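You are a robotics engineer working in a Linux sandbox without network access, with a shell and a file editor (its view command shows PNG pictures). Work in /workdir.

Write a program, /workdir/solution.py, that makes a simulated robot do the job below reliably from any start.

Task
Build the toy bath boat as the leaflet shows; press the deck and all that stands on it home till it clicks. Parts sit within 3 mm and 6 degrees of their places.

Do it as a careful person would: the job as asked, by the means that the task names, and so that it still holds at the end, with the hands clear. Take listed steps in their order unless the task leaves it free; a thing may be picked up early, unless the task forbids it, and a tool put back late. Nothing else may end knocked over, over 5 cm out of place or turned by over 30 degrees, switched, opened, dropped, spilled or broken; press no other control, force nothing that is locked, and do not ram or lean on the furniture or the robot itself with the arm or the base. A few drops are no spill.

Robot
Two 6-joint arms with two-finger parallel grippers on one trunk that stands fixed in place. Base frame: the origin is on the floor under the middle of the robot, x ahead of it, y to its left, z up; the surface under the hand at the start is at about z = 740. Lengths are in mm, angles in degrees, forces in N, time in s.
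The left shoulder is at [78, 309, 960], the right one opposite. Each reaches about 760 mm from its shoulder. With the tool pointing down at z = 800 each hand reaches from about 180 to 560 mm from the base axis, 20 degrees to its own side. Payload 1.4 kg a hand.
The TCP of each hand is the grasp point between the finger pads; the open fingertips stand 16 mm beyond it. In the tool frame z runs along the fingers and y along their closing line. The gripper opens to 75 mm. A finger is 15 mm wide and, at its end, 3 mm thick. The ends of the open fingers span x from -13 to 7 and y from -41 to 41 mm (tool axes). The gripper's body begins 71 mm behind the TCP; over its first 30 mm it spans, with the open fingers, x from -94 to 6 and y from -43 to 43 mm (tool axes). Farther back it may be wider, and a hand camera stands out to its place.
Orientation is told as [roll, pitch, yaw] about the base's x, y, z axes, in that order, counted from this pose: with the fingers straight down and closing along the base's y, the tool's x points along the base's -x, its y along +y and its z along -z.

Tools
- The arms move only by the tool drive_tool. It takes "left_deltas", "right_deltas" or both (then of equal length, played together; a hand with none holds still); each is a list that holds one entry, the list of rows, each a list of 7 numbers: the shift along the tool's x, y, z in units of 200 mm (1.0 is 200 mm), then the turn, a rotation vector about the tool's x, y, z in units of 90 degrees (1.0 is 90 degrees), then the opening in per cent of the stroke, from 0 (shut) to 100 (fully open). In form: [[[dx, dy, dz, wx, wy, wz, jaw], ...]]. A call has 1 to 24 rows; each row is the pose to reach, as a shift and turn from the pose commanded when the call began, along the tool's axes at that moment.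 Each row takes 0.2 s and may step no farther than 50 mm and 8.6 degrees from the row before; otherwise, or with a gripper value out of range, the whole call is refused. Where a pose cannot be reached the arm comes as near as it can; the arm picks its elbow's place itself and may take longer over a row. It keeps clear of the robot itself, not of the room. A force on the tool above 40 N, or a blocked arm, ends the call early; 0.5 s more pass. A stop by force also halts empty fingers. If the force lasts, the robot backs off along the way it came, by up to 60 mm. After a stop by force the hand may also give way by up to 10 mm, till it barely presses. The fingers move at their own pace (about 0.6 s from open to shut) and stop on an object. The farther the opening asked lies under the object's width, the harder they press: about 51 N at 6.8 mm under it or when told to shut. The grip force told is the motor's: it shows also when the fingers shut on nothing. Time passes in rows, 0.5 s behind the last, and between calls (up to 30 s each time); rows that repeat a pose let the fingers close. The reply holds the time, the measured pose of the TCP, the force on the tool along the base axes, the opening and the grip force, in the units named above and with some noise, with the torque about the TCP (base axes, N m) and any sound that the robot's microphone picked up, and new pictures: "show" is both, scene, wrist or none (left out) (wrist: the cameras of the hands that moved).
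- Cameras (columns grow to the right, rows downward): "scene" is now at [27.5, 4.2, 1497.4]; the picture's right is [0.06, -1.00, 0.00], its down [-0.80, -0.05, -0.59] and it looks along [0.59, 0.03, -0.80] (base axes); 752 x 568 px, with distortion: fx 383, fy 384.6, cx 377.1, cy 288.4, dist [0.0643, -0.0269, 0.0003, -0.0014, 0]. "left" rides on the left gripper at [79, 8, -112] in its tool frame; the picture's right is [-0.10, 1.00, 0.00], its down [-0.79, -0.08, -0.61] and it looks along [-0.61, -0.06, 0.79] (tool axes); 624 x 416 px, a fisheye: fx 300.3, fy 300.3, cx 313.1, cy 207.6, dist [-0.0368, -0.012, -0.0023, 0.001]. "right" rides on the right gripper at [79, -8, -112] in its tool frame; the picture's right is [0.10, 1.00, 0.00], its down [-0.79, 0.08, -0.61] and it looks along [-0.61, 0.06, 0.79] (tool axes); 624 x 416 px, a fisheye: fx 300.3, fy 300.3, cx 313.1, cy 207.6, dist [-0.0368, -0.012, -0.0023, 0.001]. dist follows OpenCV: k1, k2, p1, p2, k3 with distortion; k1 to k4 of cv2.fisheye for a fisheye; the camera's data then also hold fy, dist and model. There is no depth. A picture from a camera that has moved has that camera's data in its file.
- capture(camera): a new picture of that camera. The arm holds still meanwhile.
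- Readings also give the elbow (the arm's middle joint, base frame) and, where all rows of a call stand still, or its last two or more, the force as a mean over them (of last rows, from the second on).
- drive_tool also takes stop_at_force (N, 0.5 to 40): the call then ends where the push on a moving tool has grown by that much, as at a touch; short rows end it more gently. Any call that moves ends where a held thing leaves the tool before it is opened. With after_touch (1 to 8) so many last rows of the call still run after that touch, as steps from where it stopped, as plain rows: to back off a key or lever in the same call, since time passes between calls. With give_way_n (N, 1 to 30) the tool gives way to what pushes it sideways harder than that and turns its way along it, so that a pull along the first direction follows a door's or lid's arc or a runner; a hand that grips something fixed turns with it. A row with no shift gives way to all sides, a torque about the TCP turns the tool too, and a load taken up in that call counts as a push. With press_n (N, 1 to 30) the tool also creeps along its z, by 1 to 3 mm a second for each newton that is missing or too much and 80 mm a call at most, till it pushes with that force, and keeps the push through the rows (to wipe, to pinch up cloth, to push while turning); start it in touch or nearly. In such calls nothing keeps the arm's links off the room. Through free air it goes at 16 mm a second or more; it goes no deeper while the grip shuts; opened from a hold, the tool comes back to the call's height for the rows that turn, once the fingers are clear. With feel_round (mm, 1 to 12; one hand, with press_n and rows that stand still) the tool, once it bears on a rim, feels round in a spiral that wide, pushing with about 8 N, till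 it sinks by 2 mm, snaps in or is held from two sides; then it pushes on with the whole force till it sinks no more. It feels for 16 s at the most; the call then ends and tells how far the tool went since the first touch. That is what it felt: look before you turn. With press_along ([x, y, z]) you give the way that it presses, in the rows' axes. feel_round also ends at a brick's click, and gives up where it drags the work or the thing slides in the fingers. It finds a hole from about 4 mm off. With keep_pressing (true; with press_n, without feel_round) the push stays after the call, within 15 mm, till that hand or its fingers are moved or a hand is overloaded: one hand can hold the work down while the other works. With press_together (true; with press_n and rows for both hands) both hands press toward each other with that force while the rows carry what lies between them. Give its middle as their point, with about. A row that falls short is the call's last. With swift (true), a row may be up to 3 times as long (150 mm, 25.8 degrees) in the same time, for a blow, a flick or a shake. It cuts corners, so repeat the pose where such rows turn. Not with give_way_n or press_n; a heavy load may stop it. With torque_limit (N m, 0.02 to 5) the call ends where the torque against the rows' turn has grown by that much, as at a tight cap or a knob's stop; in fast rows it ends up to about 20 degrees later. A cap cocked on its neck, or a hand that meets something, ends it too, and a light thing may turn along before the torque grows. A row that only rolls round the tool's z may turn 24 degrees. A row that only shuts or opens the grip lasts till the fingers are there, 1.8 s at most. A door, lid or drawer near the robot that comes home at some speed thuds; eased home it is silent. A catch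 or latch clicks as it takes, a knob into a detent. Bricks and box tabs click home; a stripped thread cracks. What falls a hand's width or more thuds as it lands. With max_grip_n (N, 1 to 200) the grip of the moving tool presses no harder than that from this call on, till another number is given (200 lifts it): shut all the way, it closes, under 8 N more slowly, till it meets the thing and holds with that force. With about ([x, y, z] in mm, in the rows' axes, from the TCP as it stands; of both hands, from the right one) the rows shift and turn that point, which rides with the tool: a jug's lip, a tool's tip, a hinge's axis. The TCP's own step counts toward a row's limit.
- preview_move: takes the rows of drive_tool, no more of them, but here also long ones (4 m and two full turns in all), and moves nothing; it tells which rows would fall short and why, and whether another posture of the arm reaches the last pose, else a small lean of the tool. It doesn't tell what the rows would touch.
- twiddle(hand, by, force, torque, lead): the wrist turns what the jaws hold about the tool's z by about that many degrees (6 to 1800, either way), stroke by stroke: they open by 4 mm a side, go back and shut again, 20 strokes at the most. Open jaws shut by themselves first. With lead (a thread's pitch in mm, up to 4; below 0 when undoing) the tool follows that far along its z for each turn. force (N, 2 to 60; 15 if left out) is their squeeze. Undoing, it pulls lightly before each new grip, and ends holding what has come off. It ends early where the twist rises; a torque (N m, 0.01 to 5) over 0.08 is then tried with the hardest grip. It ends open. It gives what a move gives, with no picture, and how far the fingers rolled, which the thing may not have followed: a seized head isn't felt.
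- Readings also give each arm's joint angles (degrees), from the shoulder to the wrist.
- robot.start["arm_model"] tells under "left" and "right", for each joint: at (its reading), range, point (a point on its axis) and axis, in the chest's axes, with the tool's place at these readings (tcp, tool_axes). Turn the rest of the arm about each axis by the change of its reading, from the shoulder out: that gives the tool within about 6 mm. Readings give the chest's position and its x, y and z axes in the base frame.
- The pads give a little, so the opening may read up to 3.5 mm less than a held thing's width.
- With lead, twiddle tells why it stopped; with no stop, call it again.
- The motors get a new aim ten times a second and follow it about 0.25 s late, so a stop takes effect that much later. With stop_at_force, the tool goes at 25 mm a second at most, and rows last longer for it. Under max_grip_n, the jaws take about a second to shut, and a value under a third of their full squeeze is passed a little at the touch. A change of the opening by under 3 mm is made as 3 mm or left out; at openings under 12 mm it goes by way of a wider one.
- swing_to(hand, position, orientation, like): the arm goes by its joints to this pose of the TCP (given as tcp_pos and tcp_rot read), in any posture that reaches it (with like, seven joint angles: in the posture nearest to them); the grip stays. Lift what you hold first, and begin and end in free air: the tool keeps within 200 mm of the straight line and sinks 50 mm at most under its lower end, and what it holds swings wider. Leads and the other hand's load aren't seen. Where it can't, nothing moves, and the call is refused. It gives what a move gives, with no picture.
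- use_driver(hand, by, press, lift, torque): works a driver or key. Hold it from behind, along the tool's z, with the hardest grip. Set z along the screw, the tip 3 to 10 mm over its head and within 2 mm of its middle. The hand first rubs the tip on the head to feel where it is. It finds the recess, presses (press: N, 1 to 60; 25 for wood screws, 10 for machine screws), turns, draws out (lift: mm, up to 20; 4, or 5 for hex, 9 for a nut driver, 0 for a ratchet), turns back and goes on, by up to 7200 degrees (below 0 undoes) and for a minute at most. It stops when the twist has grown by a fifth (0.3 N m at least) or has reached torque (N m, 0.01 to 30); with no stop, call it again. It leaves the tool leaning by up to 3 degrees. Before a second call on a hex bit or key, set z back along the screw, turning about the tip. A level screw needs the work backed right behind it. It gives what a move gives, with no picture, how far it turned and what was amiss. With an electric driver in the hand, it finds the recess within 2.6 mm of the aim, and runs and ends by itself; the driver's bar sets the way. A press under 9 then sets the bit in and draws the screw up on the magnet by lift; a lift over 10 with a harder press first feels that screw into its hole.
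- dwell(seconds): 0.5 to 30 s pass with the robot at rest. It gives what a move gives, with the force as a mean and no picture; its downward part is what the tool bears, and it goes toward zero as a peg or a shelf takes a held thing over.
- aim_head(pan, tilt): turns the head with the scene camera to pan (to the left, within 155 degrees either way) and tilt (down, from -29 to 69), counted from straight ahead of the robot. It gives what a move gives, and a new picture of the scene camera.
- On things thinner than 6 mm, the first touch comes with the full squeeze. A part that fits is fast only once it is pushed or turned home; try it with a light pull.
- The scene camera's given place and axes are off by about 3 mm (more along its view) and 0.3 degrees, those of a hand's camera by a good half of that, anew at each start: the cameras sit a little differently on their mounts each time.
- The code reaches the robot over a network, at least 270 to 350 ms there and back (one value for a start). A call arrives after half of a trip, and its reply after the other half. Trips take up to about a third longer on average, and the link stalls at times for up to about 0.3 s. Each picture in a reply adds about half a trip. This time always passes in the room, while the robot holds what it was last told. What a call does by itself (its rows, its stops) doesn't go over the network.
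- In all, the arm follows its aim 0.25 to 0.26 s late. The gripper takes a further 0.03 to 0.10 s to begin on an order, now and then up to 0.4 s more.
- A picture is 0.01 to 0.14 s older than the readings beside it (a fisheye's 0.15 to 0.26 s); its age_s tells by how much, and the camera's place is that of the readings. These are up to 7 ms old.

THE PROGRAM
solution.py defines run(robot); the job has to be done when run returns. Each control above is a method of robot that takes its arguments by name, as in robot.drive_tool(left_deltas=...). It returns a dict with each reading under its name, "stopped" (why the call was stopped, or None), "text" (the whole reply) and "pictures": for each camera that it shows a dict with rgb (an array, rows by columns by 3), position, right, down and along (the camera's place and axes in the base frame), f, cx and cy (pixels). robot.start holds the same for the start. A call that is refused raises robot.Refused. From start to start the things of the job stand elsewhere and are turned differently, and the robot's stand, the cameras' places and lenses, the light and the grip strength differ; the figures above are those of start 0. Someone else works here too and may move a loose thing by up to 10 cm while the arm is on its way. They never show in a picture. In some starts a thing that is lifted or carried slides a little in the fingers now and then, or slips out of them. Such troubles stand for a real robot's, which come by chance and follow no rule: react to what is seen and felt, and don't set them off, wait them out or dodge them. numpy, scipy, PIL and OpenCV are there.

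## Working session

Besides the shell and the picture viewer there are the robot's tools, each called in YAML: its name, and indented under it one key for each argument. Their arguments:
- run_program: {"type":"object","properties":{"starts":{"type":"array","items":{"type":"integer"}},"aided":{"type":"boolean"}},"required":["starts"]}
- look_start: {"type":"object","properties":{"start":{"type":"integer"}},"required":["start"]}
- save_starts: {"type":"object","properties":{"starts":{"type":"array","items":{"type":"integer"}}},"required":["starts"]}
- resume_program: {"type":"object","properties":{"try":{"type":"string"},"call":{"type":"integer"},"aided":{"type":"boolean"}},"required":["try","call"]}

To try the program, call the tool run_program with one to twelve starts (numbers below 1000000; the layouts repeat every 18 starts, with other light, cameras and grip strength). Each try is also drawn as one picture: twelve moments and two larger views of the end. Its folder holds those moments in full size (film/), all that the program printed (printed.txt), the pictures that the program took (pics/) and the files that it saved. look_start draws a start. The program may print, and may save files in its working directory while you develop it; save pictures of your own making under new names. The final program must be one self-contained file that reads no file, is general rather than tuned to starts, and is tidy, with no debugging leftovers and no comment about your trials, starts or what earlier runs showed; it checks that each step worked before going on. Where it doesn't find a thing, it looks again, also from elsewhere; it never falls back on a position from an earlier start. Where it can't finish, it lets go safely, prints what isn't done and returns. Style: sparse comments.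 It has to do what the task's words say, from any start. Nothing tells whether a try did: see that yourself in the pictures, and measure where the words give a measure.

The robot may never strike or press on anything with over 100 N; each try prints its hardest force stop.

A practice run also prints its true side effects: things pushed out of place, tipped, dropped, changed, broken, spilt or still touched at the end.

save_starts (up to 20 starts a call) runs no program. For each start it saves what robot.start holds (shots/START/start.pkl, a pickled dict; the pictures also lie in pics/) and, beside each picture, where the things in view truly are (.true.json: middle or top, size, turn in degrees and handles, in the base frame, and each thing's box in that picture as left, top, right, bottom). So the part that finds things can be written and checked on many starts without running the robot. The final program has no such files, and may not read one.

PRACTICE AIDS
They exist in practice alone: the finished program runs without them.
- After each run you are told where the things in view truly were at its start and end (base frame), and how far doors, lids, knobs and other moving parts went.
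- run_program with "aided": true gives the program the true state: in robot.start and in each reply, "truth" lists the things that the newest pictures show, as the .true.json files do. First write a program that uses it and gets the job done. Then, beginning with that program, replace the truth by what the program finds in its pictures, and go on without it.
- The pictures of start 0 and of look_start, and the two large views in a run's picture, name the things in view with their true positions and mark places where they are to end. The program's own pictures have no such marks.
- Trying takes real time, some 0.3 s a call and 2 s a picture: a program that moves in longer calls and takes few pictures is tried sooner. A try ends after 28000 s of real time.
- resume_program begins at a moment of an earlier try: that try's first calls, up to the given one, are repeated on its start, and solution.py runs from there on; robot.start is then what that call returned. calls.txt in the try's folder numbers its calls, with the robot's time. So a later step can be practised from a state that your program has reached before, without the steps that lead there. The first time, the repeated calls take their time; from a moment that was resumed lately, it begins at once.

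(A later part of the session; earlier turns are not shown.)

```bash
cd /workdir; wc -l src/*; cat src/h_plan.py
```

```text
   160 src/a_geometry.py
   216 src/b_shapes.py
   308 src/c_vision.py
   150 src/d_arm.py
   159 src/e_parts.py
   218 src/f_find.py
   246 src/g_rig.py
   243 src/h_plan.py
   127 src/i_scout.py
   363 src/j_job.py
  2190 total


# ---------------------------------------------------------------- planning

# A move of one part: the arm, its grasp, how far the jaws open at either end, where the part goes and what that costs.
Move = collections.namedtuple("Move", "arm grasp opening release goal cost", defaults=[0.0])
# A drag of one part; it is risky if the part may tip over, or gets no more than a short way.
Pull = collections.namedtuple("Pull", "risky cost arm T stroke")
DETOUR = 1.5
SPOTS = np.array([(x, y) for x in range(270, 500, 40) for y in range(-400, 401, 40)], float)
# A part that is let go leaning this much still comes to stand.
ASLANT = [rot(axis, degrees) for axis in "xy" for degrees in (8, -8)]


def slant(T):
    """What tool poses cost for leaning, above all sideways."""
    return 2 * (1 + T[..., 2, 2]) + 12 * T[..., 2, 1] ** 2


def lowest(arm, T, width):
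    """How high over the table the hand is at one or many poses; its body counts as lower than its fingertips."""
    points = arm.shape(width).extremes
    return (T[..., 2, :3] @ points.T + T[..., 2, 3:] - np.where(points[:, 2] < -20, 5.0, 0.0)).min(-1) - TABLE


def distance_from(spots, part):
    """How near a part comes to any of these spots on the table."""
    return np.linalg.norm(spots[:, None] - apply(part.T, part.shape.probes[::5])[:, :2], axis=2).min()


def unlikeness(part, places, T):
    """How far many poses of a part are from one, a turn by 15 degrees counting as 55 mm."""
    return np.linalg.norm((places - T)[:, :3] @ np.r_[part.shape.middle, 1], axis=1) + 150 * np.linalg.norm((places - T)[:, :3, :3], axis=(1, 2))


def shunned(part, T):
    """What tool poses cost for being turned like one in which a hand has failed to take the part."""
    return sum(2.0 * (np.linalg.norm((T - failed)[..., :3, :3], axis=(-2, -1)) < 0.5) for failed in part.fumbled)


def cheaper(direct, roundabout):
    return roundabout if not direct or roundabout and roundabout.cost + DETOUR < direct.cost else direct


class Planner:
    def __init__(self, rig):
        self.rig, self.sides = rig, (np.inf, np.inf)

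    def others(self, part):
        carried = self.rig.carried(part)
        return [other for other in self.rig.known if other not in carried]

    def opening(self, arm, part, place, g, extras=(12.0, 7.0)):
        """How far the jaws can be open round a part lying at place, on the way down and up; None if there is no room."""
        T, grazing = place @ g.T, g.pad in CORNERS
        way = [shifted(T, UP * up) for up in (0, 10, 22, HOVER)]
        if not arm.reaches(T, way[2]) or clearance(arm.shape(g.hold.width + 2.5), T, part.shape, place, 1.0) < 0.1:
            return None
        for extra in (6.0,) if grazing else extras:
            width = min(g.hold.width + extra, OPEN)
            if (lowest(arm, T, width) > (-1.0 if grazing else 0.2)
                    and all(clearance(arm.shape(width), step, part.shape, place, 1.0) > 0.3 for step in way)
                    and all(self.rig.room(arm, step, 2.0, width, without=self.rig.carried(part)) > 0.9 for step in way)):
                return width
        return None

    def seatings(self, part, seat):
        """The ways in which a hand may hold a part in its place on the boat; those that leave room to let go, if any do."""
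        ways = [(g.cost + arm.strain(seat @ g.T), arm, g) for arm in self.rig.arms for g in fitting_grasps(part.kind)]
        ways = [Move(arm, g, None, self.opening(arm, part, seat, g, (8.0, 5.0)), seat, cost) for cost, arm, g in ways if np.isfinite(cost)]
        return [way for way in ways if way.release] or ways

    def fitting(self, part, seat):
        """The move that takes an upright part straight to its place on the boat, or None."""
        options = []
        for way in self.seatings(part, seat):
            for alike in likenesses(part.kind) if way.release else ():
                g = way.grasp._replace(T=alike @ way.grasp.T)
                cost = way.cost + way.arm.strain(part.T @ g.T) + shunned(part, part.T @ g.T)
                options.append(way._replace(grasp=g, goal=seat @ inv(alike), cost=cost))
        for move in sorted(options, key=lambda move: move.cost):
            opening = np.isfinite(move.cost) and self.opening(move.arm, part, part.T, move.grasp)
            if opening:
                return move._replace(opening=opening)
        return None

    def fitting_strain(self, part, places, seat):
        """For many upright places of a part, what its best grasp for the boat would cost there."""
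        best = np.full(len(places), np.inf)
        for way in self.seatings(part, seat):
            for alike in likenesses(part.kind)[::1 if KINDS[part.kind].symmetry else 3]:
                best = np.minimum(best, way.cost + way.arm.strain(places @ (alike @ way.grasp.T), 12))
        return best

    def shared_grasps(self, arm, part, *places):
        """What each grasp costs for keeping clear of the table with the part lying in all these ways."""
        _, Ts, costs = all_grasps(part.kind)
        for place in places:
            costs = costs + np.where(lowest(arm, place @ Ts, 14) < -1, np.inf, slant(place @ Ts))
        return costs

    def righting_strain(self, part, places):
        """For many places of a part lying one way, what the best grasp that could stand it up would cost there."""
        grasps, best = all_grasps(part.kind)[0], np.full(len(places), np.inf)
        for arm in self.rig.arms:
            costs = np.min([self.shared_grasps(arm, part, places[0], resting(part.shape, R, np.zeros(2))) + 3 * (R[2, 2] < 1)
                            for R in [np.eye(3)] + ASLANT], 0)
            usable = (k for k in np.argsort(costs)[:min(300, np.isfinite(costs).sum())]
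                      if clearance(arm.shape(grasps[k].hold.width + 2.5), grasps[k].T, part.shape, np.eye(4), 1.0) > 0.1)
            for k in itertools.islice(usable, 12):
                best = np.minimum(best, costs[k] + arm.strain(places @ grasps[k].T))
        return best

    def places(self, part, R, keep_off):
        """Resting poses at the free spots of the table, turned every way about the vertical, and what they cost."""
        taken = np.concatenate([apply(other.T, other.shape.probes[::5])[:, :2] for other in self.others(part)] + [keep_off])
        inland = np.minimum(self.sides[0] - SPOTS[:, 1], self.sides[1] + SPOTS[:, 1]) - 20
        room = np.minimum(np.linalg.norm(SPOTS[:, None] - taken, axis=2).min(1), inland) - part.shape.radius
        costs = np.maximum(0, 1 - room / 90) * 2 + np.linalg.norm(SPOTS - part.middle[:2], axis=1) / 400
        free = np.flatnonzero(room > min(25, np.sort(room)[-8]))
        free = free[np.argsort(costs[free])[:45]]
        turns = [resting(part.shape, rot("z", a) @ R, np.zeros(2)) for a in range(0, 360, 15)]
        places = np.array([shifted(T, np.r_[spot, 0]) for spot in SPOTS[free] for T in turns])
        tried = sum(unlikeness(part, places, T) < 70 for T in part.tried)
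        return places, np.repeat(costs[free], len(turns)) + 3.0 * tried

    def put_down(self, arm, part, g, places, costs):
        """The cheapest of these resting poses for a part in a grasp: its cost, the jaws' opening there and the pose."""
        costs = costs + arm.strain(places @ g.T)
        for k in np.argsort(costs)[:6]:
            if np.isfinite(costs[k]) and all(clearance(part.shape, places[k], other.shape, other.T, 12) >= 12 for other in self.others(part)):
                release = self.opening(arm, part, places[k], g)
                if release:
                    return costs[k], release, places[k]
        return np.inf, None, None

    def transfer(self, part, places, costs):
        """The cheapest move that takes a part to one of these resting poses, or None."""
        places, costs = places[np.isfinite(costs)], costs[np.isfinite(costs)]
        if not len(places):
            return None
        grasps, Ts, _ = all_grasps(part.kind)
        options = []
        for arm in self.rig.arms:
            cost = self.shared_grasps(arm, part, part.T, places[0]) + arm.strain(part.T @ Ts) + shunned(part, part.T @ Ts)
            options += [(cost[k], arm, grasps[k]) for k in np.flatnonzero(np.isfinite(cost))]
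        least, best, tested = np.inf, None, 0
        for cost, arm, g in sorted(options, key=lambda option: option[0]):
            if cost + costs.min() >= least or tested > (40 if best else 400):
                break
            if cost + (costs + arm.strain(places @ g.T)).min() < least:
                opening, tested = self.opening(arm, part, part.T, g), tested + 1
                total, release, goal = self.put_down(arm, part, g, places, cost + costs) if opening else (np.inf, None, None)
                if total < least:
                    least, best = total, Move(arm, g, opening, release, goal, total)
        return best

    def standing(self, part, seat, keep_off):
        """The cheapest move that stands a part up within easy reach, or None."""
        strain = self.fitting_strain(part, self.places(part, np.eye(3), keep_off)[0], seat)
        for R in [np.eye(3)] + ASLANT * (not part.upright):
            places, costs = self.places(part, R, keep_off)
            move = self.transfer(part, places, costs + strain + 3 * (R[2, 2] < 1))
            if move:
                return move
        return None

    def sequel(self, part, place, seat, keep_off):
        """What it would cost to stand a part up from another place."""
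        base, part.frame.base = part.frame.base, place @ inv(part.T) @ part.frame.base
        move = self.standing(part, seat, keep_off)
        part.frame.base = base
        return move.cost if move else 25.0

    def shifting(self, part, seat, keep_off):
        """The cheapest move that lays a part where it can well be stood up, with the cost of both; or None."""
        moves = []
        for R in sorted(rests(part.kind), key=lambda R: angle(R[2], part.T[2, :3]))[:1 if part.upright else None]:
            places, costs = self.places(part, R, keep_off)
            hoped = self.righting_strain(part, places)
            while len(moves) < 8 and (move := self.transfer(part, places, costs + hoped)):
                distance = unlikeness(part, places, move.goal)
                excess = self.sequel(part, move.goal, seat, keep_off) - hoped[distance.argmin()]
                moves.append(move._replace(cost=move.cost + excess))
                if excess < 2.5:
                    return min(moves, key=lambda move: move.cost)
                costs = costs + 4.0 * (distance < 90)
        return min(moves, key=lambda move: move.cost, default=None)

    def staging(self, part, seat, keep_off):
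        move = self.standing(part, seat, keep_off)
        if move and (part.upright or move.cost < 4 + DETOUR):
            return move
        return cheaper(move, self.shifting(part, seat, keep_off))

    def pull(self, part):
        """The best way to draw a part nearer with the back of a finger laid on it, or None."""
        probes, options = apply(part.T, part.shape.probes), []
        top, rolls = probes[:, 2].max(), part.kind == "axle" or not (part.upright or KINDS[part.kind].symmetry)

        def room(shift):
            return min((clearance(part.shape, shifted(part.T, shift), other.shape, other.T, 7.0) for other in self.others(part)), default=7.0)

        for arm in self.rig.arms:
            out, hand = unit((part.middle - arm.foot) * [1, 1, 0]), arm.shape(OPEN)
            lane = next((mm for mm in range(9, 100, 9) if room(-out * mm) < room(0) - 1), 100)
            tipping = probes[probes @ out < (probes @ out).min() + 0.45 * (probes[:, 2] - TABLE)]
            for lean, roll, swing, beyond in itertools.product((78, 72, 66, 58, 48), (90, -90), (0, 12, -12), (40, 28, 20, 15, 11, 7, 3, -1, -5, -9)):
                R = rot("z", heading(out) + swing) @ rot("y", -lean) @ TOOL_DOWN @ rot("z", roll)
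                tip = np.array([0.4, -np.sign(R[2, 1]) * (OPEN / 2 + 3), FINGERTIP])
                T = pose(np.r_[(part.middle + out * beyond)[:2], top + 14] - R @ tip, R)
                if not arm.reaches(shifted(T, out * 2)):
                    continue
                while (drop := clearance(hand, T, part.shape, part.T, 8.0)) > 0.3 and lowest(arm, T, OPEN) > 0:
                    T = shifted(T, -UP * max(drop, 0.5))
                if lowest(arm, T, OPEN) < 1:
                    continue
                # The stroke ends before a part that rolls gets to the fingertip.
                stroke = min(lane, max(2 * beyond + 5, 0 if rolls else 19), max(41, int(part.shape.radius)))
                way = [shifted(T, UP * 20)] + [shifted(T, -out * mm) for mm in range(0, stroke, 9)]
                way = list(itertools.takewhile(lambda step: arm.reaches(step) and self.rig.room(arm, step, 4.0, OPEN, without=[part]) > 3, way))
                if len(way) > 2:
                    tips = hand.distance(apply(inv(T), tipping), 2.0) < 1
                    cost = lean / 24 + abs(swing) / 20 - min(beyond, 16) / 5 - len(way) / 4 + arm.strain(T) / 3 + 2 * tips
                    options.append(Pull(tips or len(way) < 4, cost, arm, T, (way[-1] - T)[:3, 3]))
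        return min(options, key=lambda pull: pull[:2], default=None)

    def lookouts(self, point, radius=0.0, without=()):
        """Poses from which a hand's camera has a point close and clear before it, the best first, each from another side."""
        options, sights = [], []
        for arm, swing, lean, back in itertools.product(self.rig.arms, (0, -40, 40), (-15, 0, 15, 30, 45), (0, 45, 90, 150)):
            R = rot("z", heading(point - arm.foot) + swing) @ rot("y", -lean) @ TOOL_DOWN
            T = pose(point - R[:, 2] * (70 + 0.7 * radius + back), R)
            cost = arm.strain(T) + abs(swing) / 60 + abs(lean) / 40 + back / 40 + 1.0 * arm.parked
            if np.isfinite(cost) and lowest(arm, T, OPEN) > 35:
                options.append((cost, arm, T))
        for _, arm, T in sorted(options, key=lambda option: option[0]):
            eye = apply(T, arm.mount.T[:3, 3])
            line = np.linspace(point + 20 * unit(eye - point), eye, 40)
            hidden = any(part.shape.distance(apply(inv(part.T), line), 12) < 12 for part in self.rig.known if part not in without)
            if not hidden and all(angle(eye - point, sight) > 18 for sight in sights) and arm.reaches(T) and self.rig.room(arm, T, 20, OPEN) > 19:
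                sights.append(eye - point)
                yield arm, T
```

```bash
cd /workdir && cat src/e_parts.py src/i_scout.py
```

```text
# ---------------------------------------------------------------- the parts and their places

X_AXIS, Y_AXIS = np.eye(3)[:2]
DEEP, SHORT = (0.0, 0.0, 5.5), (0.4, 0.0, 10.5)
# Points on the pads that may meet a hold, with what they cost; with the pads' very corners, a finger may graze the table.
CORNERS = ((4.9, 0.0, 14.0), (-4.7, 0.0, 13.4))
PAD_POINTS = {DEEP: 0.0, SHORT: 0.4, (3.2, 0.0, 12.0): 1.2, (-3.5, 0.0, 11.5): 1.2, (0.4, 0.0, 13.0): 2.5, CORNERS[0]: 5.0, CORNERS[1]: 5.0}

# A hold: its middle, the line the jaws close along (None round the part's z), its width and what it costs.
Hold = collections.namedtuple("Hold", "middle axis width cost")
# A kind of part: how many turns about z look alike (0: all), its pad point for fitting, and its holds, that for fitting first.
Kind = collections.namedtuple("Kind", "symmetry pad holds")
KINDS = {
    "hull": Kind(1, DEEP, [Hold((x, 0, 30), Y_AXIS, 58, abs(x) / 60) for x in (0, -40, 32, -80)] + [Hold((-100.8, 0, 33), X_AXIS, 3, 3)]),
    "ballast": Kind(2, SHORT, [Hold((0, 0, 13.5), Y_AXIS, 22, 0), Hold((0, 0, 11), X_AXIS, 40, 0.3)]),
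    "axle": Kind(2, SHORT, [Hold((0, y, 0), X_AXIS, 5, 0) for y in (8, -8, 0)] + [Hold((0, y, 12), Y_AXIS, 14, 2) for y in (38, -38)]),
    "deck": Kind(1, SHORT, [Hold((-12, 0, 18.8), Y_AXIS, 28.4, 0), Hold((-10, 0, 10), Y_AXIS, 58, 0.2), Hold((-17.1, 0, 18.4), X_AXIS, 66.4, 0.8),
                            Hold((-79.5, 0, 28), None, 11.4, 4)]),
    "bollard": Kind(0, DEEP, [Hold((0, 0, 13), None, 15, 0), Hold((0, 0, 8), UP, 16, 3)]),
    "ring": Kind(0, SHORT, [Hold((0, 0, 6.6), None, 32, 0)]),
    "cabin": Kind(1, DEEP, [Hold((0, 0, 22), Y_AXIS, 40, 0), Hold((24.2, 0, 33.5), X_AXIS, 15.8, 2), Hold((-4.1, 0, 33.5), None, 9.8, 4)]),
    "stack": Kind(0, DEEP, [Hold((0, 0, 35), None, 18, 0.5), Hold((0, 0, 24), None, 18, 0), Hold((0, 0, 6), None, 18, 1.5)]),
    "wheelhouse": Kind(1, DEEP, [Hold((0, 0, 19), Y_AXIS, 36, 0), Hold((0, 0, 17), X_AXIS, 26, 0), Hold((0, 0, 16), UP, 32, 3)]),
    "roof": Kind(2, SHORT, [Hold((0, 0, 6.6), Y_AXIS, 44, 0), Hold((0, 0, 6.6), X_AXIS, 30, 0), Hold((0, 0, 16), None, 5.6, 3)]),
    "beacon": Kind(0, SHORT, [Hold((0, 0, 8.3), None, 15, 0), Hold((0, 0, 9), UP, 18, 4)]),
    "mast": Kind(0, DEEP, [Hold((0, 0, 46), None, 9.4, 0)]),
    "pennant": Kind(1, DEEP, [Hold((0, 0, 14), None, 12, 0), Hold((0, 0, 10.5), UP, 21, 0)]),
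    "board": Kind(2, None, []),
}

REVERSIBLE = ("ballast", "axle", "ring")
APT_TO_LIE = ("stack", "wheelhouse", "pennant")
MAST_PEGS = ((-40.5, 0, 9.8), (40.5, 0, 9.8))

# A step of the leaflet: the part, the step it stands on, its place there, the height at which it first meets that, whether it clicks.
Step = collections.namedtuple("Step", "kind on place entry clicks")
STEPS = {
    "ballast": Step("ballast", "hull", (28.2, 0, 3.6), 6.0, False),
    "axle": Step("axle", "hull", (-14.1, 0, 28.9), 13.6, False),
    "deck": Step("deck", "hull", (0, 0, 32.7), 8.0, True),
    "port bollard": Step("bollard", "deck", (42.2, 16.1, 12.8), 6.6, True),
    "starboard bollard": Step("bollard", "deck", (42.2, -16.1, 12.8), 6.6, True),
    "lower ring": Step("ring", "deck", (-79.5, 0, 12.8), 20.8, False),
    "upper ring": Step("ring", "deck", (-79.5, 0, 21.9), 11.7, False),
    "cabin": Step("cabin", "deck", (-17.1, 0, 12.8), 8.0, True),
    "aft stack": Step("stack", "cabin", (-28.2, 0, 28.1), 8.0, True),
    "fore stack": Step("stack", "cabin", (-4.1, 0, 28.1), 8.0, True),
    "wheelhouse": Step("wheelhouse", "cabin", (24.2, 0, 28.1), 7.7, True),
    "roof": Step("roof", "wheelhouse", (0, 0, 25.9), 6.1, True),
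    "beacon": Step("beacon", "roof", (0, 0, 10.8), 8.2, True),
    "mast": Step("mast", "deck", (72.4, 0, 12.8), 10.6, True),
    "pennant": Step("pennant", "mast", (0, 0, 80.4), 9.6, True),
}

# A grasp: the tool's pose in the part's axes, and the hold it uses.
Grasp = collections.namedtuple("Grasp", "T hold pad cost")


def grasp(hold, closing, approach, pad, cost=0.0):
    R = np.c_[np.cross(closing, approach), closing, approach]
    return Grasp(pose(hold.middle - R @ pad, R), hold, pad, cost + hold.cost)


def likenesses(kind):
    n = KINDS[kind].symmetry or 24
    return [pose(R=rot("z", 360 * k / n)) for k in range(n)]


def apart(kind, A, B):
    """By how many degrees two poses of a part differ in looks."""
    R = A[:3, :3].T @ B[:3, :3]
    if not KINDS[kind].symmetry:
        return angle(R[2], UP)
    return min(np.degrees(np.linalg.norm(rotvec(R @ alike[:3, :3]))) for alike in likenesses(kind))


@functools.lru_cache(maxsize=None)
def fitting_grasps(kind):
    """Grasps from straight above with the jaws across the boat (along it for the axle), in the axes of the part's place."""
    _, pad, holds = KINDS[kind]
    if kind == "axle":
        return [grasp(hold, s * X_AXIS, -UP, pad) for hold, s in zip(holds, (1, -1))]
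    turns = (0, 180, 45, -45) if kind in ("ring", "stack") else (0, 180)
    return [grasp(holds[0], rot("z", a) @ -Y_AXIS, -UP, pad, abs(a) % 180 / 150) for a in turns]


@functools.lru_cache(maxsize=None)
def all_grasps(kind):
    grasps = []
    for hold in KINDS[kind].holds:
        lines = [rot("z", a) @ X_AXIS for a in np.arange(0, 360, 7.5)] if hold.axis is None else [hold.axis, -hold.axis]
        for closing in lines:
            for a in np.radians(np.arange(0, 360, 5)):
                approach = turn(closing * a) @ (X_AXIS if closing[2] else -UP)
                grasps += [grasp(hold, closing, approach, pad, cost) for pad, cost in PAD_POINTS.items()]
    return grasps, np.array([g.T for g in grasps]), np.array([g.cost for g in grasps])


@functools.lru_cache(maxsize=None)
def rests(kind):
    """The ways in which a part can lie on the table, upright first."""
    found = []
    for down in [-UP] + [s * axis for axis in (X_AXIS, Y_AXIS) for s in (-1, 1)] + [UP]:
        R = SHAPES[kind].toppled(aligning(down, -UP))
        alike = [T[:3, :3] @ R[2] * s for T in likenesses(kind) for s in ((1, -1) if kind in REVERSIBLE else (1,))]
        if all(angle(up, other[2]) > 25 for up in alike for other in found):
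            found.append(R)
    return found


def resting(shape, R, xy):
    """The pose in which a shape so turned lies on the table with its middle over xy."""
    return pose(np.r_[xy[:2] - (R @ shape.middle)[:2], TABLE - (shape.extremes @ R[2]).min()], R)


def on_table(mm, degrees):
    return spread(mm, mm, 0.1, 0.1, 0.1, degrees)


class Part(Body):
    """A thing of the job; its state is lost, loose, held or fitted."""

    def __init__(self, kind, belief):
        super().__init__(SHAPES[kind], Frame(np.eye(4), None, belief, belief.grow(on_table(1, 1))))
        self.kind, self.state, self.edges, self.alarms = kind, "lost", 0.0, 0
        self.fallen = self.felt = False
        self.tried, self.fumbled = [], []
        self.support = self.grasp = self.origin = None

    @property
    def T(self):
        return self.frame.world()

    @property
    def middle(self):
        return apply(self.T, self.shape.middle)

    @property
    def upright(self):
        return self.T[2, 2] > 0.95 or self.kind == "axle" and abs(self.T[2, 1]) < 0.2

    @property
    def ways(self):
        """The sides that it may lie on; only one, once the jaws have felt which."""
        if self.felt:
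            return [self.shape.toppled(self.T[:3, :3])]
        return rests(self.kind)[:None if self.fallen or self.kind in APT_TO_LIE else 1]

    def lay(self, T, mm, degrees):
        A = lever(-T[:3, :3] @ self.shape.middle)
        self.frame.reset(T, A @ on_table(mm, degrees) @ A.T)
        self.state = "loose"

    def lose(self):
        """The part has fallen, and may lie anywhere and on any side."""
        self.lay(self.T, 10, 10)
        self.state, self.fallen, self.felt = "lost", True, False


# ---------------------------------------------------------------- keeping track of the parts

SEARCH_ORDER = ("hull", "deck", "board", "mast", "cabin", "axle", "wheelhouse", "roof", "stack", "ring", "pennant", "beacon", "bollard", "ballast")
LEAST_SUPPORT = {"ballast": 0.2, "mast": 0.2, "hull": 0.4, "board": 0.4}
SWEEP = [(x, y, TABLE) for x, ys in ((620, (420, 140, -140, -420)), (370, (-520, -260, 0, 260, 520))) for y in ys]


class Scout:
    def __init__(self, rig, planner):
        self.rig, self.planner, self.mirages = rig, planner, []

    def finder(self, view, part):
        solids = [(apply(inv(part.T) @ other.T, points), paint) for other in self.rig.carried(part) for points, paint in other.shape.solids]
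        return Finder(view, self.rig.known, part.kind, Shape(solids) if len(solids) > len(part.shape.solids) else part.shape)

    def sightings(self, finder, part, pixel):
        """The poses that a part may have near a pixel; the mast stands on its board until it is first taken."""
        board, pegged = self.rig.board, part.kind == "mast" and part.origin is None
        found = finder.identify(pixel, part.ways) if pixel is not None and (part.fallen or not pegged) else []
        if part.kind == "mast" and (part.fallen or pegged) and board.state != "lost":
            found += [finder.on_peg(board.T @ pose(peg)) for peg in MAST_PEGS]
        return found

    def doubts(self, kind, T):
        """How often a closer look has shown no such part here."""
        return sum(sought == kind and np.linalg.norm(T[:3, 3] - mirage) < 30 for sought, mirage in self.mirages)

    def merit(self, kind, sighting):
        """A sighting counts for less where it has been doubted, and at the table's edges."""
        (x, y), (left, right) = sighting.T[:2, 3], self.planner.sides
        inland = x > TABLE_FRONT + 25 and -right < y < left
        return sighting.score / (1 + self.doubts(kind, sighting.T) + (not inland))

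    def gather(self, view):
        """Looks in a picture for the parts that are lost."""
        rig = self.rig
        for part in sorted((part for part in rig.parts if part.state == "lost"), key=lambda part: SEARCH_ORDER.index(part.kind)):
            finder = self.finder(view, part)
            sightings = [finder.decide(self.sightings(finder, part, seed)) for seed in finder.seeds() or [None]]

            merit = functools.partial(self.merit, part.kind)
            best = max((sighting for sighting in sightings if sighting.score and merit(sighting) > FOUND), key=merit, default=None)
            if best:
                part.lay(best.T, 8, 6)
                rig.match(view, [part])

    def overview(self):
        """With the arms aside, checks from above that the parts are where they are thought to be, and looks for those that aren't."""
        rig = self.rig
        for arm in rig.arms:
            rig.park(arm)
        view, loose = rig.view(), [part for part in rig.known if part.state == "loose"]
        x, P = rig.belief.x.copy(), rig.belief.P.copy()
        for part in loose:
            part.frame.loosen(on_table(1.5, 2))
        rig.match(view)
        rig.belief.x, rig.belief.P = x, P
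        # A part that falls may knock another one over, and come to lie in its place.
        upset = any(part.fallen and part.state == "lost" for part in rig.parts)
        for part in loose:
            if rig.belied(part, LEAST_SUPPORT.get(part.kind, 0.65 if upset else 0.4)):
                part.state, part.fallen = "lost", part.fallen or upset
        for part in loose:
            if part.kind == "mast" and rig.board.state == "lost" and part.T[2, 3] > TABLE + 5:
                part.state = "lost"
        self.gather(view)
        return view

    def find(self, kind):
        """The loose parts of a kind; where the head sees none, the hands' cameras search the table."""
        rig = self.rig
        self.overview()
        for spot in SWEEP * 2 + [None]:
            parts = [part for part in rig.known if part.kind == kind and part.state == "loose"]
            if parts:
                return parts
            for arm, T in itertools.islice(self.planner.lookouts(np.array(spot), 110), 1) if spot else ():
                arm.jaw = OPEN
                rig.travel(arm, T)
                self.gather(rig.look(arm))
            if spot == SWEEP[-1]:
                self.mirages.clear()
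                for part in rig.parts:
                    part.fallen |= part.state == "lost"
        raise Setback(f"no {kind} is in sight")

    def review(self, view, part):
        """Finds a part afresh in a close picture, near where it is thought to be."""
        before, middle = part.T, part.middle
        part.state = "lost"
        finder = self.finder(view, part)
        part.state = "loose"
        guesses = [before, pose(middle, rot("z", 180)) @ pose(-middle) @ before]
        return finder.decide([finder.refine(guess, 10) for guess in guesses] + self.sightings(finder, part, view.project(middle)), before)

    def inspect(self, part):
        """Makes sure from close by where a part is and which way round; it takes less where the head keeps seeing it."""
        rig, least = self.rig, FOUND / (1 + 0.4 * self.doubts(part.kind, part.T))
        for arm, T in itertools.islice(self.planner.lookouts(part.middle, part.shape.radius, rig.carried(part) + [rig.board]), 2):
            arm.jaw = OPEN
            rig.travel(arm, T)
            part.state = "lost"
            view = rig.look(arm)
            score, seen = self.review(view, part)
            if score > least:
                if apart(part.kind, seen, part.T) < 4 and np.linalg.norm(apply(seen, part.shape.middle) - part.middle) < 6:
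                    part.frame.loosen(on_table(1.5, 2))
                else:
                    part.lay(seen, 8, 6)
                return rig.match(view, [part])
        self.mirages.append((part.kind, part.T[:3, 3]))
        part.state = "lost"
        raise Setback(f"the {part.kind} is not where it seemed")

    def misses(self, part):
        """Whether the boat is seen without a part that was fitted on it, in the last picture and from two other sides."""
        rig = self.rig
        lookouts = itertools.islice(self.planner.lookouts(part.middle, part.shape.radius, rig.carried(rig.hull)), 2)
        while rig.belied(part) and not rig.belied(rig.hull):
            arm, T = next(lookouts, (None, None))
            if not arm:
                return True
            rig.travel(arm, T)
            rig.look(arm)
        return False
```

```bash
cd /workdir && cat src/j_job.py
```

```text
# ---------------------------------------------------------------- the job

SITES = [(334, y) for y in (0, 50, -50, 100, -100, 150, -150, 200, -200)]
BERTH = np.array([(x, y) for x in range(-115, 116, 10) for y in range(-45, 46, 15)], float)
# How freely a fitted part lies in its place.
PLAY = collections.defaultdict(lambda: spread(0.25, 0.25, 0.3, 0.3, 0.3, 0.5), {
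    "ballast": spread(0.7, 0.7, 0.3, 0.3, 0.3, 2), "axle": spread(0.8, 1.5, 0.3, 0.3, 8, 1.5), "ring": spread(0.6, 0.6, 0.3, 0.5, 0.5, 1),
    "mast": spread(0.25, 0.25, 0.3, 0.5, 0.5, 0.5), "pennant": spread(0.25, 0.25, 0.3, 0.5, 0.5, 4)})
# How far off its place a part is set in each try at fitting it.
TRIES = ((0, 0), (0, 0), (0, 1.2), (0, -1.2), (1.2, 0), (-1.2, 0))
# The heights over their places at which the paddle wheels pass the hull's rim, and the deck passes between them.
NARROWS = {"axle": 38.0, "deck": 16.0}
# By how many mm the arm seems lower than it is for each newton that it presses with.
GIVE = 0.15


class Job:
    def __init__(self, robot):
        self.rig = Rig(robot)
        self.planner = Planner(self.rig)
        self.scout = Scout(self.rig, self.planner)
        self.fitted, self.unclicked, self.site, self.shaken, self.balks = {}, {}, None, False, 0

    def seat(self, name):
        return self.fitted[STEPS[name].on].T @ pose(STEPS[name].place)

    def berth(self):
        """The strip of table that the boat and the fingers beside it need."""
        return apply(self.rig.hull.T if self.fitted else self.site, np.c_[BERTH, np.zeros(len(BERTH))])[:, :2]

    def prepare(self):
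        """Finds the table's sides, the parts and, from how each hand's camera sees them, the errors of the arms."""
        rig = self.rig
        for arm in rig.arms:
            rig.calibrate_mount(arm)
        rig.note(rig.robot.aim_head(pan=0, tilt=56))
        view = self.scout.overview()
        self.planner.sides = table_side(view, 1), table_side(view, -1)
        for arm in rig.arms:
            rig.look(arm)
            rig.travel(arm, pose((330, 250 * arm.side, 930), TOOL_DOWN))
            rig.look(arm)

    def sight(self, arm, part):
        """Checks that a part is where expected; each alarm about it lowers what it takes to believe so."""
        self.rig.look(arm)
        if self.rig.belied(part, SEEN / (1 + part.alarms / 3)):
            part.alarms += 1
            if part.state == "loose":
                part.frame.loosen(on_table(8, 4))
            raise Setback(f"the {part.kind} is not where it was")

    def approach(self, arm, T, tolerance, **how):
        if self.rig.settle(arm, T, tolerance, **how) > 9 or self.rig.leaning:
            raise Setback(f"something is in the {arm.name} hand's way")

    def pick(self, part, move):
        rig, arm, g = self.rig, move.arm, move.grasp
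        grazing = g.pad in CORNERS

        def tool(height):
            return shifted(part.T @ g.T, UP * height)

        arm.jaw = max(move.opening, 50)
        rig.travel(arm, tool(HOVER))
        part.frame.loosen(on_table(1.0, 1.5))
        self.sight(arm, part)
        arm.jaw = move.opening
        rig.glide(arm, tool(18))
        self.approach(arm, tool(18), 1.5, tries=2)
        part.frame.loosen(on_table(0.7, 1.0))
        self.sight(arm, part)
        part.fumbled.append(tool(0))
        rig.glide(arm, tool(4 if grazing else 1.5), 6)
        self.approach(arm, tool(3 if grazing else 0), 0.8, height=0.8)
        if grazing:
            rig.lower(arm, tool(-1.5))
        before = part.T
        rig.set_jaws(arm, 0.0, GENTLE if grazing else FIRM)
        if not -3.6 < arm.width - g.hold.width < 2:
            # Steel shows too faintly to tell the ballast's side from its top, but the jaws tell.
            if part.kind == "ballast" and abs(arm.width - np.ptp(part.shape.extremes[:, 2])) < 1.5:
                part.lay(resting(part.shape, part.T[:3, :3] @ rot("x", 90), part.middle), 4, 3)
                part.felt = True
            rig.set_jaws(arm, move.opening)
            raise Setback(f"the jaws did not take the {part.kind} as planned")
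        part.fumbled.clear()
        inside, round_hold = inv(g.T), g.hold.axis is None
        A, play = lever(inside[:3, 3] - g.pad), spread(2, 0.3, 2, 0.7, 2.5, 0.7)
        play[3:, 3:] += np.outer(inside[:3, 2], inside[:3, 2]) * np.radians(8 * round_hold) ** 2
        part.frame.reset(inside, A @ play @ A.T, arm.hand)
        part.state, part.grasp, part.origin, arm.load = "held", g, apply(before, part.shape.middle), part
        rig.belief.tie(part.frame, before, spread(2.5, 2.5, 0.3, 0.6, 0.6, 3 if round_hold else 6))
        rig.match(rig.view(arm))
        rig.lift(arm)

    def put(self, part, move, wary=True):
        rig, arm = self.rig, move.arm

        def tool(height):
            return shifted(move.goal, UP * height) @ inv(part.frame.T)

        rig.travel(arm, tool(25))
        rig.look(arm)
        rig.glide(arm, tool(4), 6)
        rig.settle(arm, tool(2.5), 1.5, part.shape.radius, tries=4)
        rig.lower(arm, tool(-2))
        if wary and (arm.hand.T - tool(0))[2, 3] > 5:
            raise Setback(f"something is in the way under the {part.kind}")
        self.let_go(arm, move.release)

    def let_go(self, arm, opening):
        rig, part = self.rig, arm.load
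        rig.set_jaws(arm, opening)
        arm.load = None
        part.lay(resting(part.shape, part.shape.toppled(part.T[:3, :3]), part.middle), 1.5, 3)
        rig.lift(arm)
        rig.look(arm)

    def carry(self, part, move):
        self.pick(part, move)
        self.put(part, move)

    def drag(self, part, pull):
        rig, arm, touch = self.rig, pull.arm, inv(part.T) @ pull.T
        arm.jaw = OPEN
        rig.travel(arm, shifted(pull.T, UP * HOVER))
        self.sight(arm, part)
        rig.glide(arm, shifted(part.T @ touch, UP * 8), 6)
        rig.settle(arm, shifted(part.T @ touch, UP * 5), 1.5, 60, tries=4)
        rig.lower(arm, shifted(part.T @ touch, -UP * 3))
        start, lead = arm.hand.T, np.r_[0, 0, arm.aim[2, 3] - arm.reading[2, 3] - 3]
        rig.drive(arm, [shifted(arm.as_read(step), lead) for step in [start] + between(start, shifted(start, pull.stroke), 3, 5)])
        rig.lift(arm)
        part.state, part.fallen = "lost", part.fallen or pull.risky
        self.scout.overview()
        if part.state == "lost":
            raise Setback(f"the {part.kind} is out of sight")

    def stage(self, part, seat):
        """Brings a part a step nearer to standing upright within easy reach."""
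        planner, berth = self.planner, self.berth()
        part.tried.append(part.T)
        move = planner.staging(part, seat, berth)
        if move:
            return self.carry(part, move)
        inward = min(((arm.foot - part.middle)[:2] for arm in self.rig.arms), key=np.linalg.norm)
        pull = np.linalg.norm(inward) > 480 and planner.pull(part)
        if pull and not pull.risky:
            return self.drag(part, pull)
        lane = part.middle[:2] + np.linspace((0, 0), unit(inward) * max(0, np.linalg.norm(inward) - 480), 20)
        gaps = {other: distance_from(lane, other) - part.shape.radius for other in planner.others(part)
                if other.state == "loose" and len(other.tried) < 2 and other not in (self.rig.board, *self.fitted.values())}
        for other in sorted((other for other in gaps if gaps[other] < 100), key=gaps.get)[:3]:
            self.scout.inspect(other)
            move = planner.staging(other, seat, np.r_[berth, part.middle[:2] + BERTH, lane])
            if move:
                other.tried.append(other.T)
                return self.carry(other, move)
        if pull:
            return self.drag(part, pull)
        raise Setback(f"there is no way to take the {part.kind}")

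    def moor(self):
        """Sets the hull down where both arms can work on it, bow toward the robot."""
        rig = self.rig
        self.scout.inspect(self.scout.find("ballast")[0])
        hull = self.scout.find("hull")[0]
        for site in SITES:
            self.site = pose((*site, TABLE), rot("z", 180))
            if rig.board.state == "lost" or distance_from(self.berth(), rig.board) > 45:
                break
        for part in self.planner.others(hull):
            for _ in range(3):
                if part is not rig.board and part.state == "loose" and distance_from(self.berth(), part) < 20:
                    self.scout.inspect(part)
                    self.stage(part, self.site @ pose((0, 0, 60)))
        for _ in range(8):
            self.scout.inspect(hull)
            if hull.upright and np.linalg.norm(apply(hull.T - self.site, hull.shape.extremes), axis=1).max() < 15:
                self.fitted["hull"] = hull
                return
            move = self.planner.transfer(hull, self.site[None], np.zeros(1))
            if move and hull.origin is None:
                move = cheaper(move, self.planner.staging(hull, self.site, self.berth()[:0]))
            if move:
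                self.carry(hull, move)
            else:
                self.stage(hull, self.site)
        raise Setback("the hull does not get to its place")

    def push_home(self, arm, step, height):
        """Presses harder and harder, until a click at the most; tells whether the part went down."""
        rig, snaps, lowest = self.rig, self.rig.snaps, np.inf
        with contextlib.suppress(Setback):
            rig.lower(arm, shifted(arm.hand.T, -UP * (max(height(), 0) + 1.5)))
            for force in (6, 12, 18, 24, 30, 35) if step.clicks else (4, 8):
                lowest = min(lowest, height() + GIVE * abs(arm.force[2]))
                if rig.snaps > snaps or lowest > (step.entry + 4 if force <= 12 else max(5.0, step.entry - 2.5)):
                    break
                rig.press(arm, force)
        down = height() + GIVE * abs(arm.force[2]) < 2.5
        with contextlib.suppress(Setback):
            rig.press(arm, 1.0)
        return down or rig.snaps > snaps

    def regrip(self, arm, seat, opening):
        """Lets a part right itself in its seat, and takes it higher up, where the fingertips bear on nothing."""
        rig, part = self.rig, arm.load
        there = pose(part.T[:3, 3], seat[:3, :3])
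        rig.set_jaws(arm, opening)
        rig.regain(arm)
        with contextlib.suppress(Setback):
            rig.settle(arm, shifted(there @ part.grasp.T, UP * 2.5), 0.8, height=0.8)
        rig.set_jaws(arm, 0.0)
        part.frame.reset(inv(arm.hand.T) @ there, spread(1.5, 0.3, 1.5, 0.7, 2, 0.7), arm.hand)

    def withdraw(self, arm, height, clear):
        """Draws a part that has not gone home out again, and tells whether it came; a boat that comes along is set back."""
        rig, low = self.rig, arm.reading
        if height() > 3.5:
            rig.lift(arm, clear - height())
            return True
        with contextlib.suppress(Setback):
            rig.lift(arm, clear - height())
            x, P = rig.belief.x.copy(), rig.belief.P.copy()
            rig.look(arm)
            if not rig.belied(rig.hull) and height() > clear / 2:
                return True
            rig.belief.x, rig.belief.P = x, P
            rig.drive(arm, [low], 6)
        return False

    def fit(self, name, part, move):
        rig, arm, step = self.rig, move.arm, STEPS[name]
        alike = inv(self.seat(name)) @ move.goal

        def tool(height, x=0.0, y=0.0):
            return self.seat(name) @ pose((x, y, height)) @ alike @ inv(part.frame.T)

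        def height():
            return (inv(self.seat(name)) @ part.T)[2, 3]

        def unclicked():
            return step.clicks and rig.snaps - rig.pops <= catches

        def goes_home():
            for last in (False, False, True):
                if not self.push_home(arm, step, height):
                    return False
                if unclicked() and not last:
                    self.regrip(arm, self.seat(name) @ alike, move.release)
                if not unclicked():
                    return True
            return False

        # The deck hides the hull from the hand that carries it, except from the side.
        asides, top = (55, -55) if name == "deck" else (0,), NARROWS.get(name, step.entry)
        rig.travel(arm, tool(top + 24, 0, asides[0]))
        catches = rig.snaps - rig.pops
        for x, y in TRIES:
            rig.hull.frame.loosen(on_table(1.0, 0.7))
            for aside in asides:
                rig.glide(arm, tool(top + 24, 0, aside))
                self.sight(arm, rig.hull)
            rig.glide(arm, tool(top + 20))
            rig.glide(arm, tool(top + 5), 6)
            rig.settle(arm, tool(top + 4), 1.0, tries=3)
            self.sight(arm, part)
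            if name in NARROWS:
                wheels = self.fitted["axle"].frame.T[1, 3] if name == "deck" else 0.0
                rig.settle(arm, tool(top + 2.5, 0, wheels + y), 0.7, 45)
                rig.lower(arm, tool(step.entry + 3.5, 0, wheels / 2 + y))
                self.sight(arm, part)
            if height() < step.entry + 6 or name not in NARROWS:
                rig.settle(arm, tool(step.entry + 2.5, x, y), 0.5, max(25, part.shape.radius / 2), 1.0, 10)
                if goes_home():
                    break
            if not self.withdraw(arm, height, top + 24):
                break
        else:
            raise Setback(f"the {name} does not go home")
        rig.set_jaws(arm, move.release)
        arm.load = None
        self.unclicked[name] = unclicked()
        part.frame.reset(pose(step.place), PLAY[part.kind], self.fitted[step.on].frame)
        part.state, self.fitted[name] = "fitted", part
        rig.hull.frame.loosen(on_table(1.5, 1.0))
        rig.lift(arm)
        rig.look(arm)
        if self.scout.misses(part):
            self.fitted.pop(name).lose()
            raise Setback(f"the {name} has not stayed in its place")

    def add(self, name):
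        """Takes a step of the leaflet."""
        if name in self.fitted:
            return
        parts = self.scout.find(STEPS[name].kind)
        if self.rig.hull.state == "lost":
            self.scout.find("hull")
        part = min(parts, key=lambda part: np.linalg.norm(part.middle - self.rig.hull.middle))
        for _ in range(8):
            self.scout.inspect(part)
            move = part.upright and self.planner.fitting(part, self.seat(name))
            if move:
                self.pick(part, move)
                return self.fit(name, part, move)
            self.stage(part, self.seat(name))
        raise Setback(f"the {name} does not come to stand within reach")

    def free_hands(self):
        """Sets down what a hand still holds, at the third try right where it is, and takes both hands off the work."""
        rig = self.rig
        for arm in rig.arms:
            part = arm.load
            if part:
                rig.set_jaws(arm, 0.0)
            if part and arm.width < 1.5:
                part.lose()
                arm.load = None
            if not arm.parked:
                rig.lift(arm, 25)
            self.balks += bool(arm.load)
            if arm.load and self.balks > 2:
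                with contextlib.suppress(Setback):
                    rig.lower(arm, shifted(resting(part.shape, part.T[:3, :3], part.middle) @ inv(part.frame.T), -UP * 2))
                self.let_go(arm, arm.width + 12)
            elif arm.load:
                R = part.shape.toppled(part.T[:3, :3])
                _, release, goal = self.planner.put_down(arm, part, part.grasp, *self.planner.places(part, R, self.berth()))
                if not release:
                    release, goal = part.grasp.hold.width + 7, resting(part.shape, R, part.origin)
                self.put(part, Move(arm, part.grasp, release, release, goal), wary=False)
            rig.park(arm)
        self.balks = 0

    def attempt(self, action, *arguments):
        """Tries a few times; after any trouble the hands are freed first."""
        for _ in range(10):
            try:
                if self.shaken:
                    self.free_hands()
                self.shaken = False
                action(*arguments)
                return True
            except Exception as trouble:
                print(f"{type(trouble).__name__}: {trouble}")
                self.shaken = True
        return False


def run(robot):
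    job = Job(robot)
    if job.attempt(job.prepare) and job.attempt(job.moor):
        for name in STEPS:
            if not job.attempt(job.add, name):
                break
    job.attempt(job.free_hands)
    undone = [name for name in STEPS if name not in job.fitted or job.unclicked[name]]
    print("Not home: " + ", ".join(undone) if undone else "The boat is built.")
```

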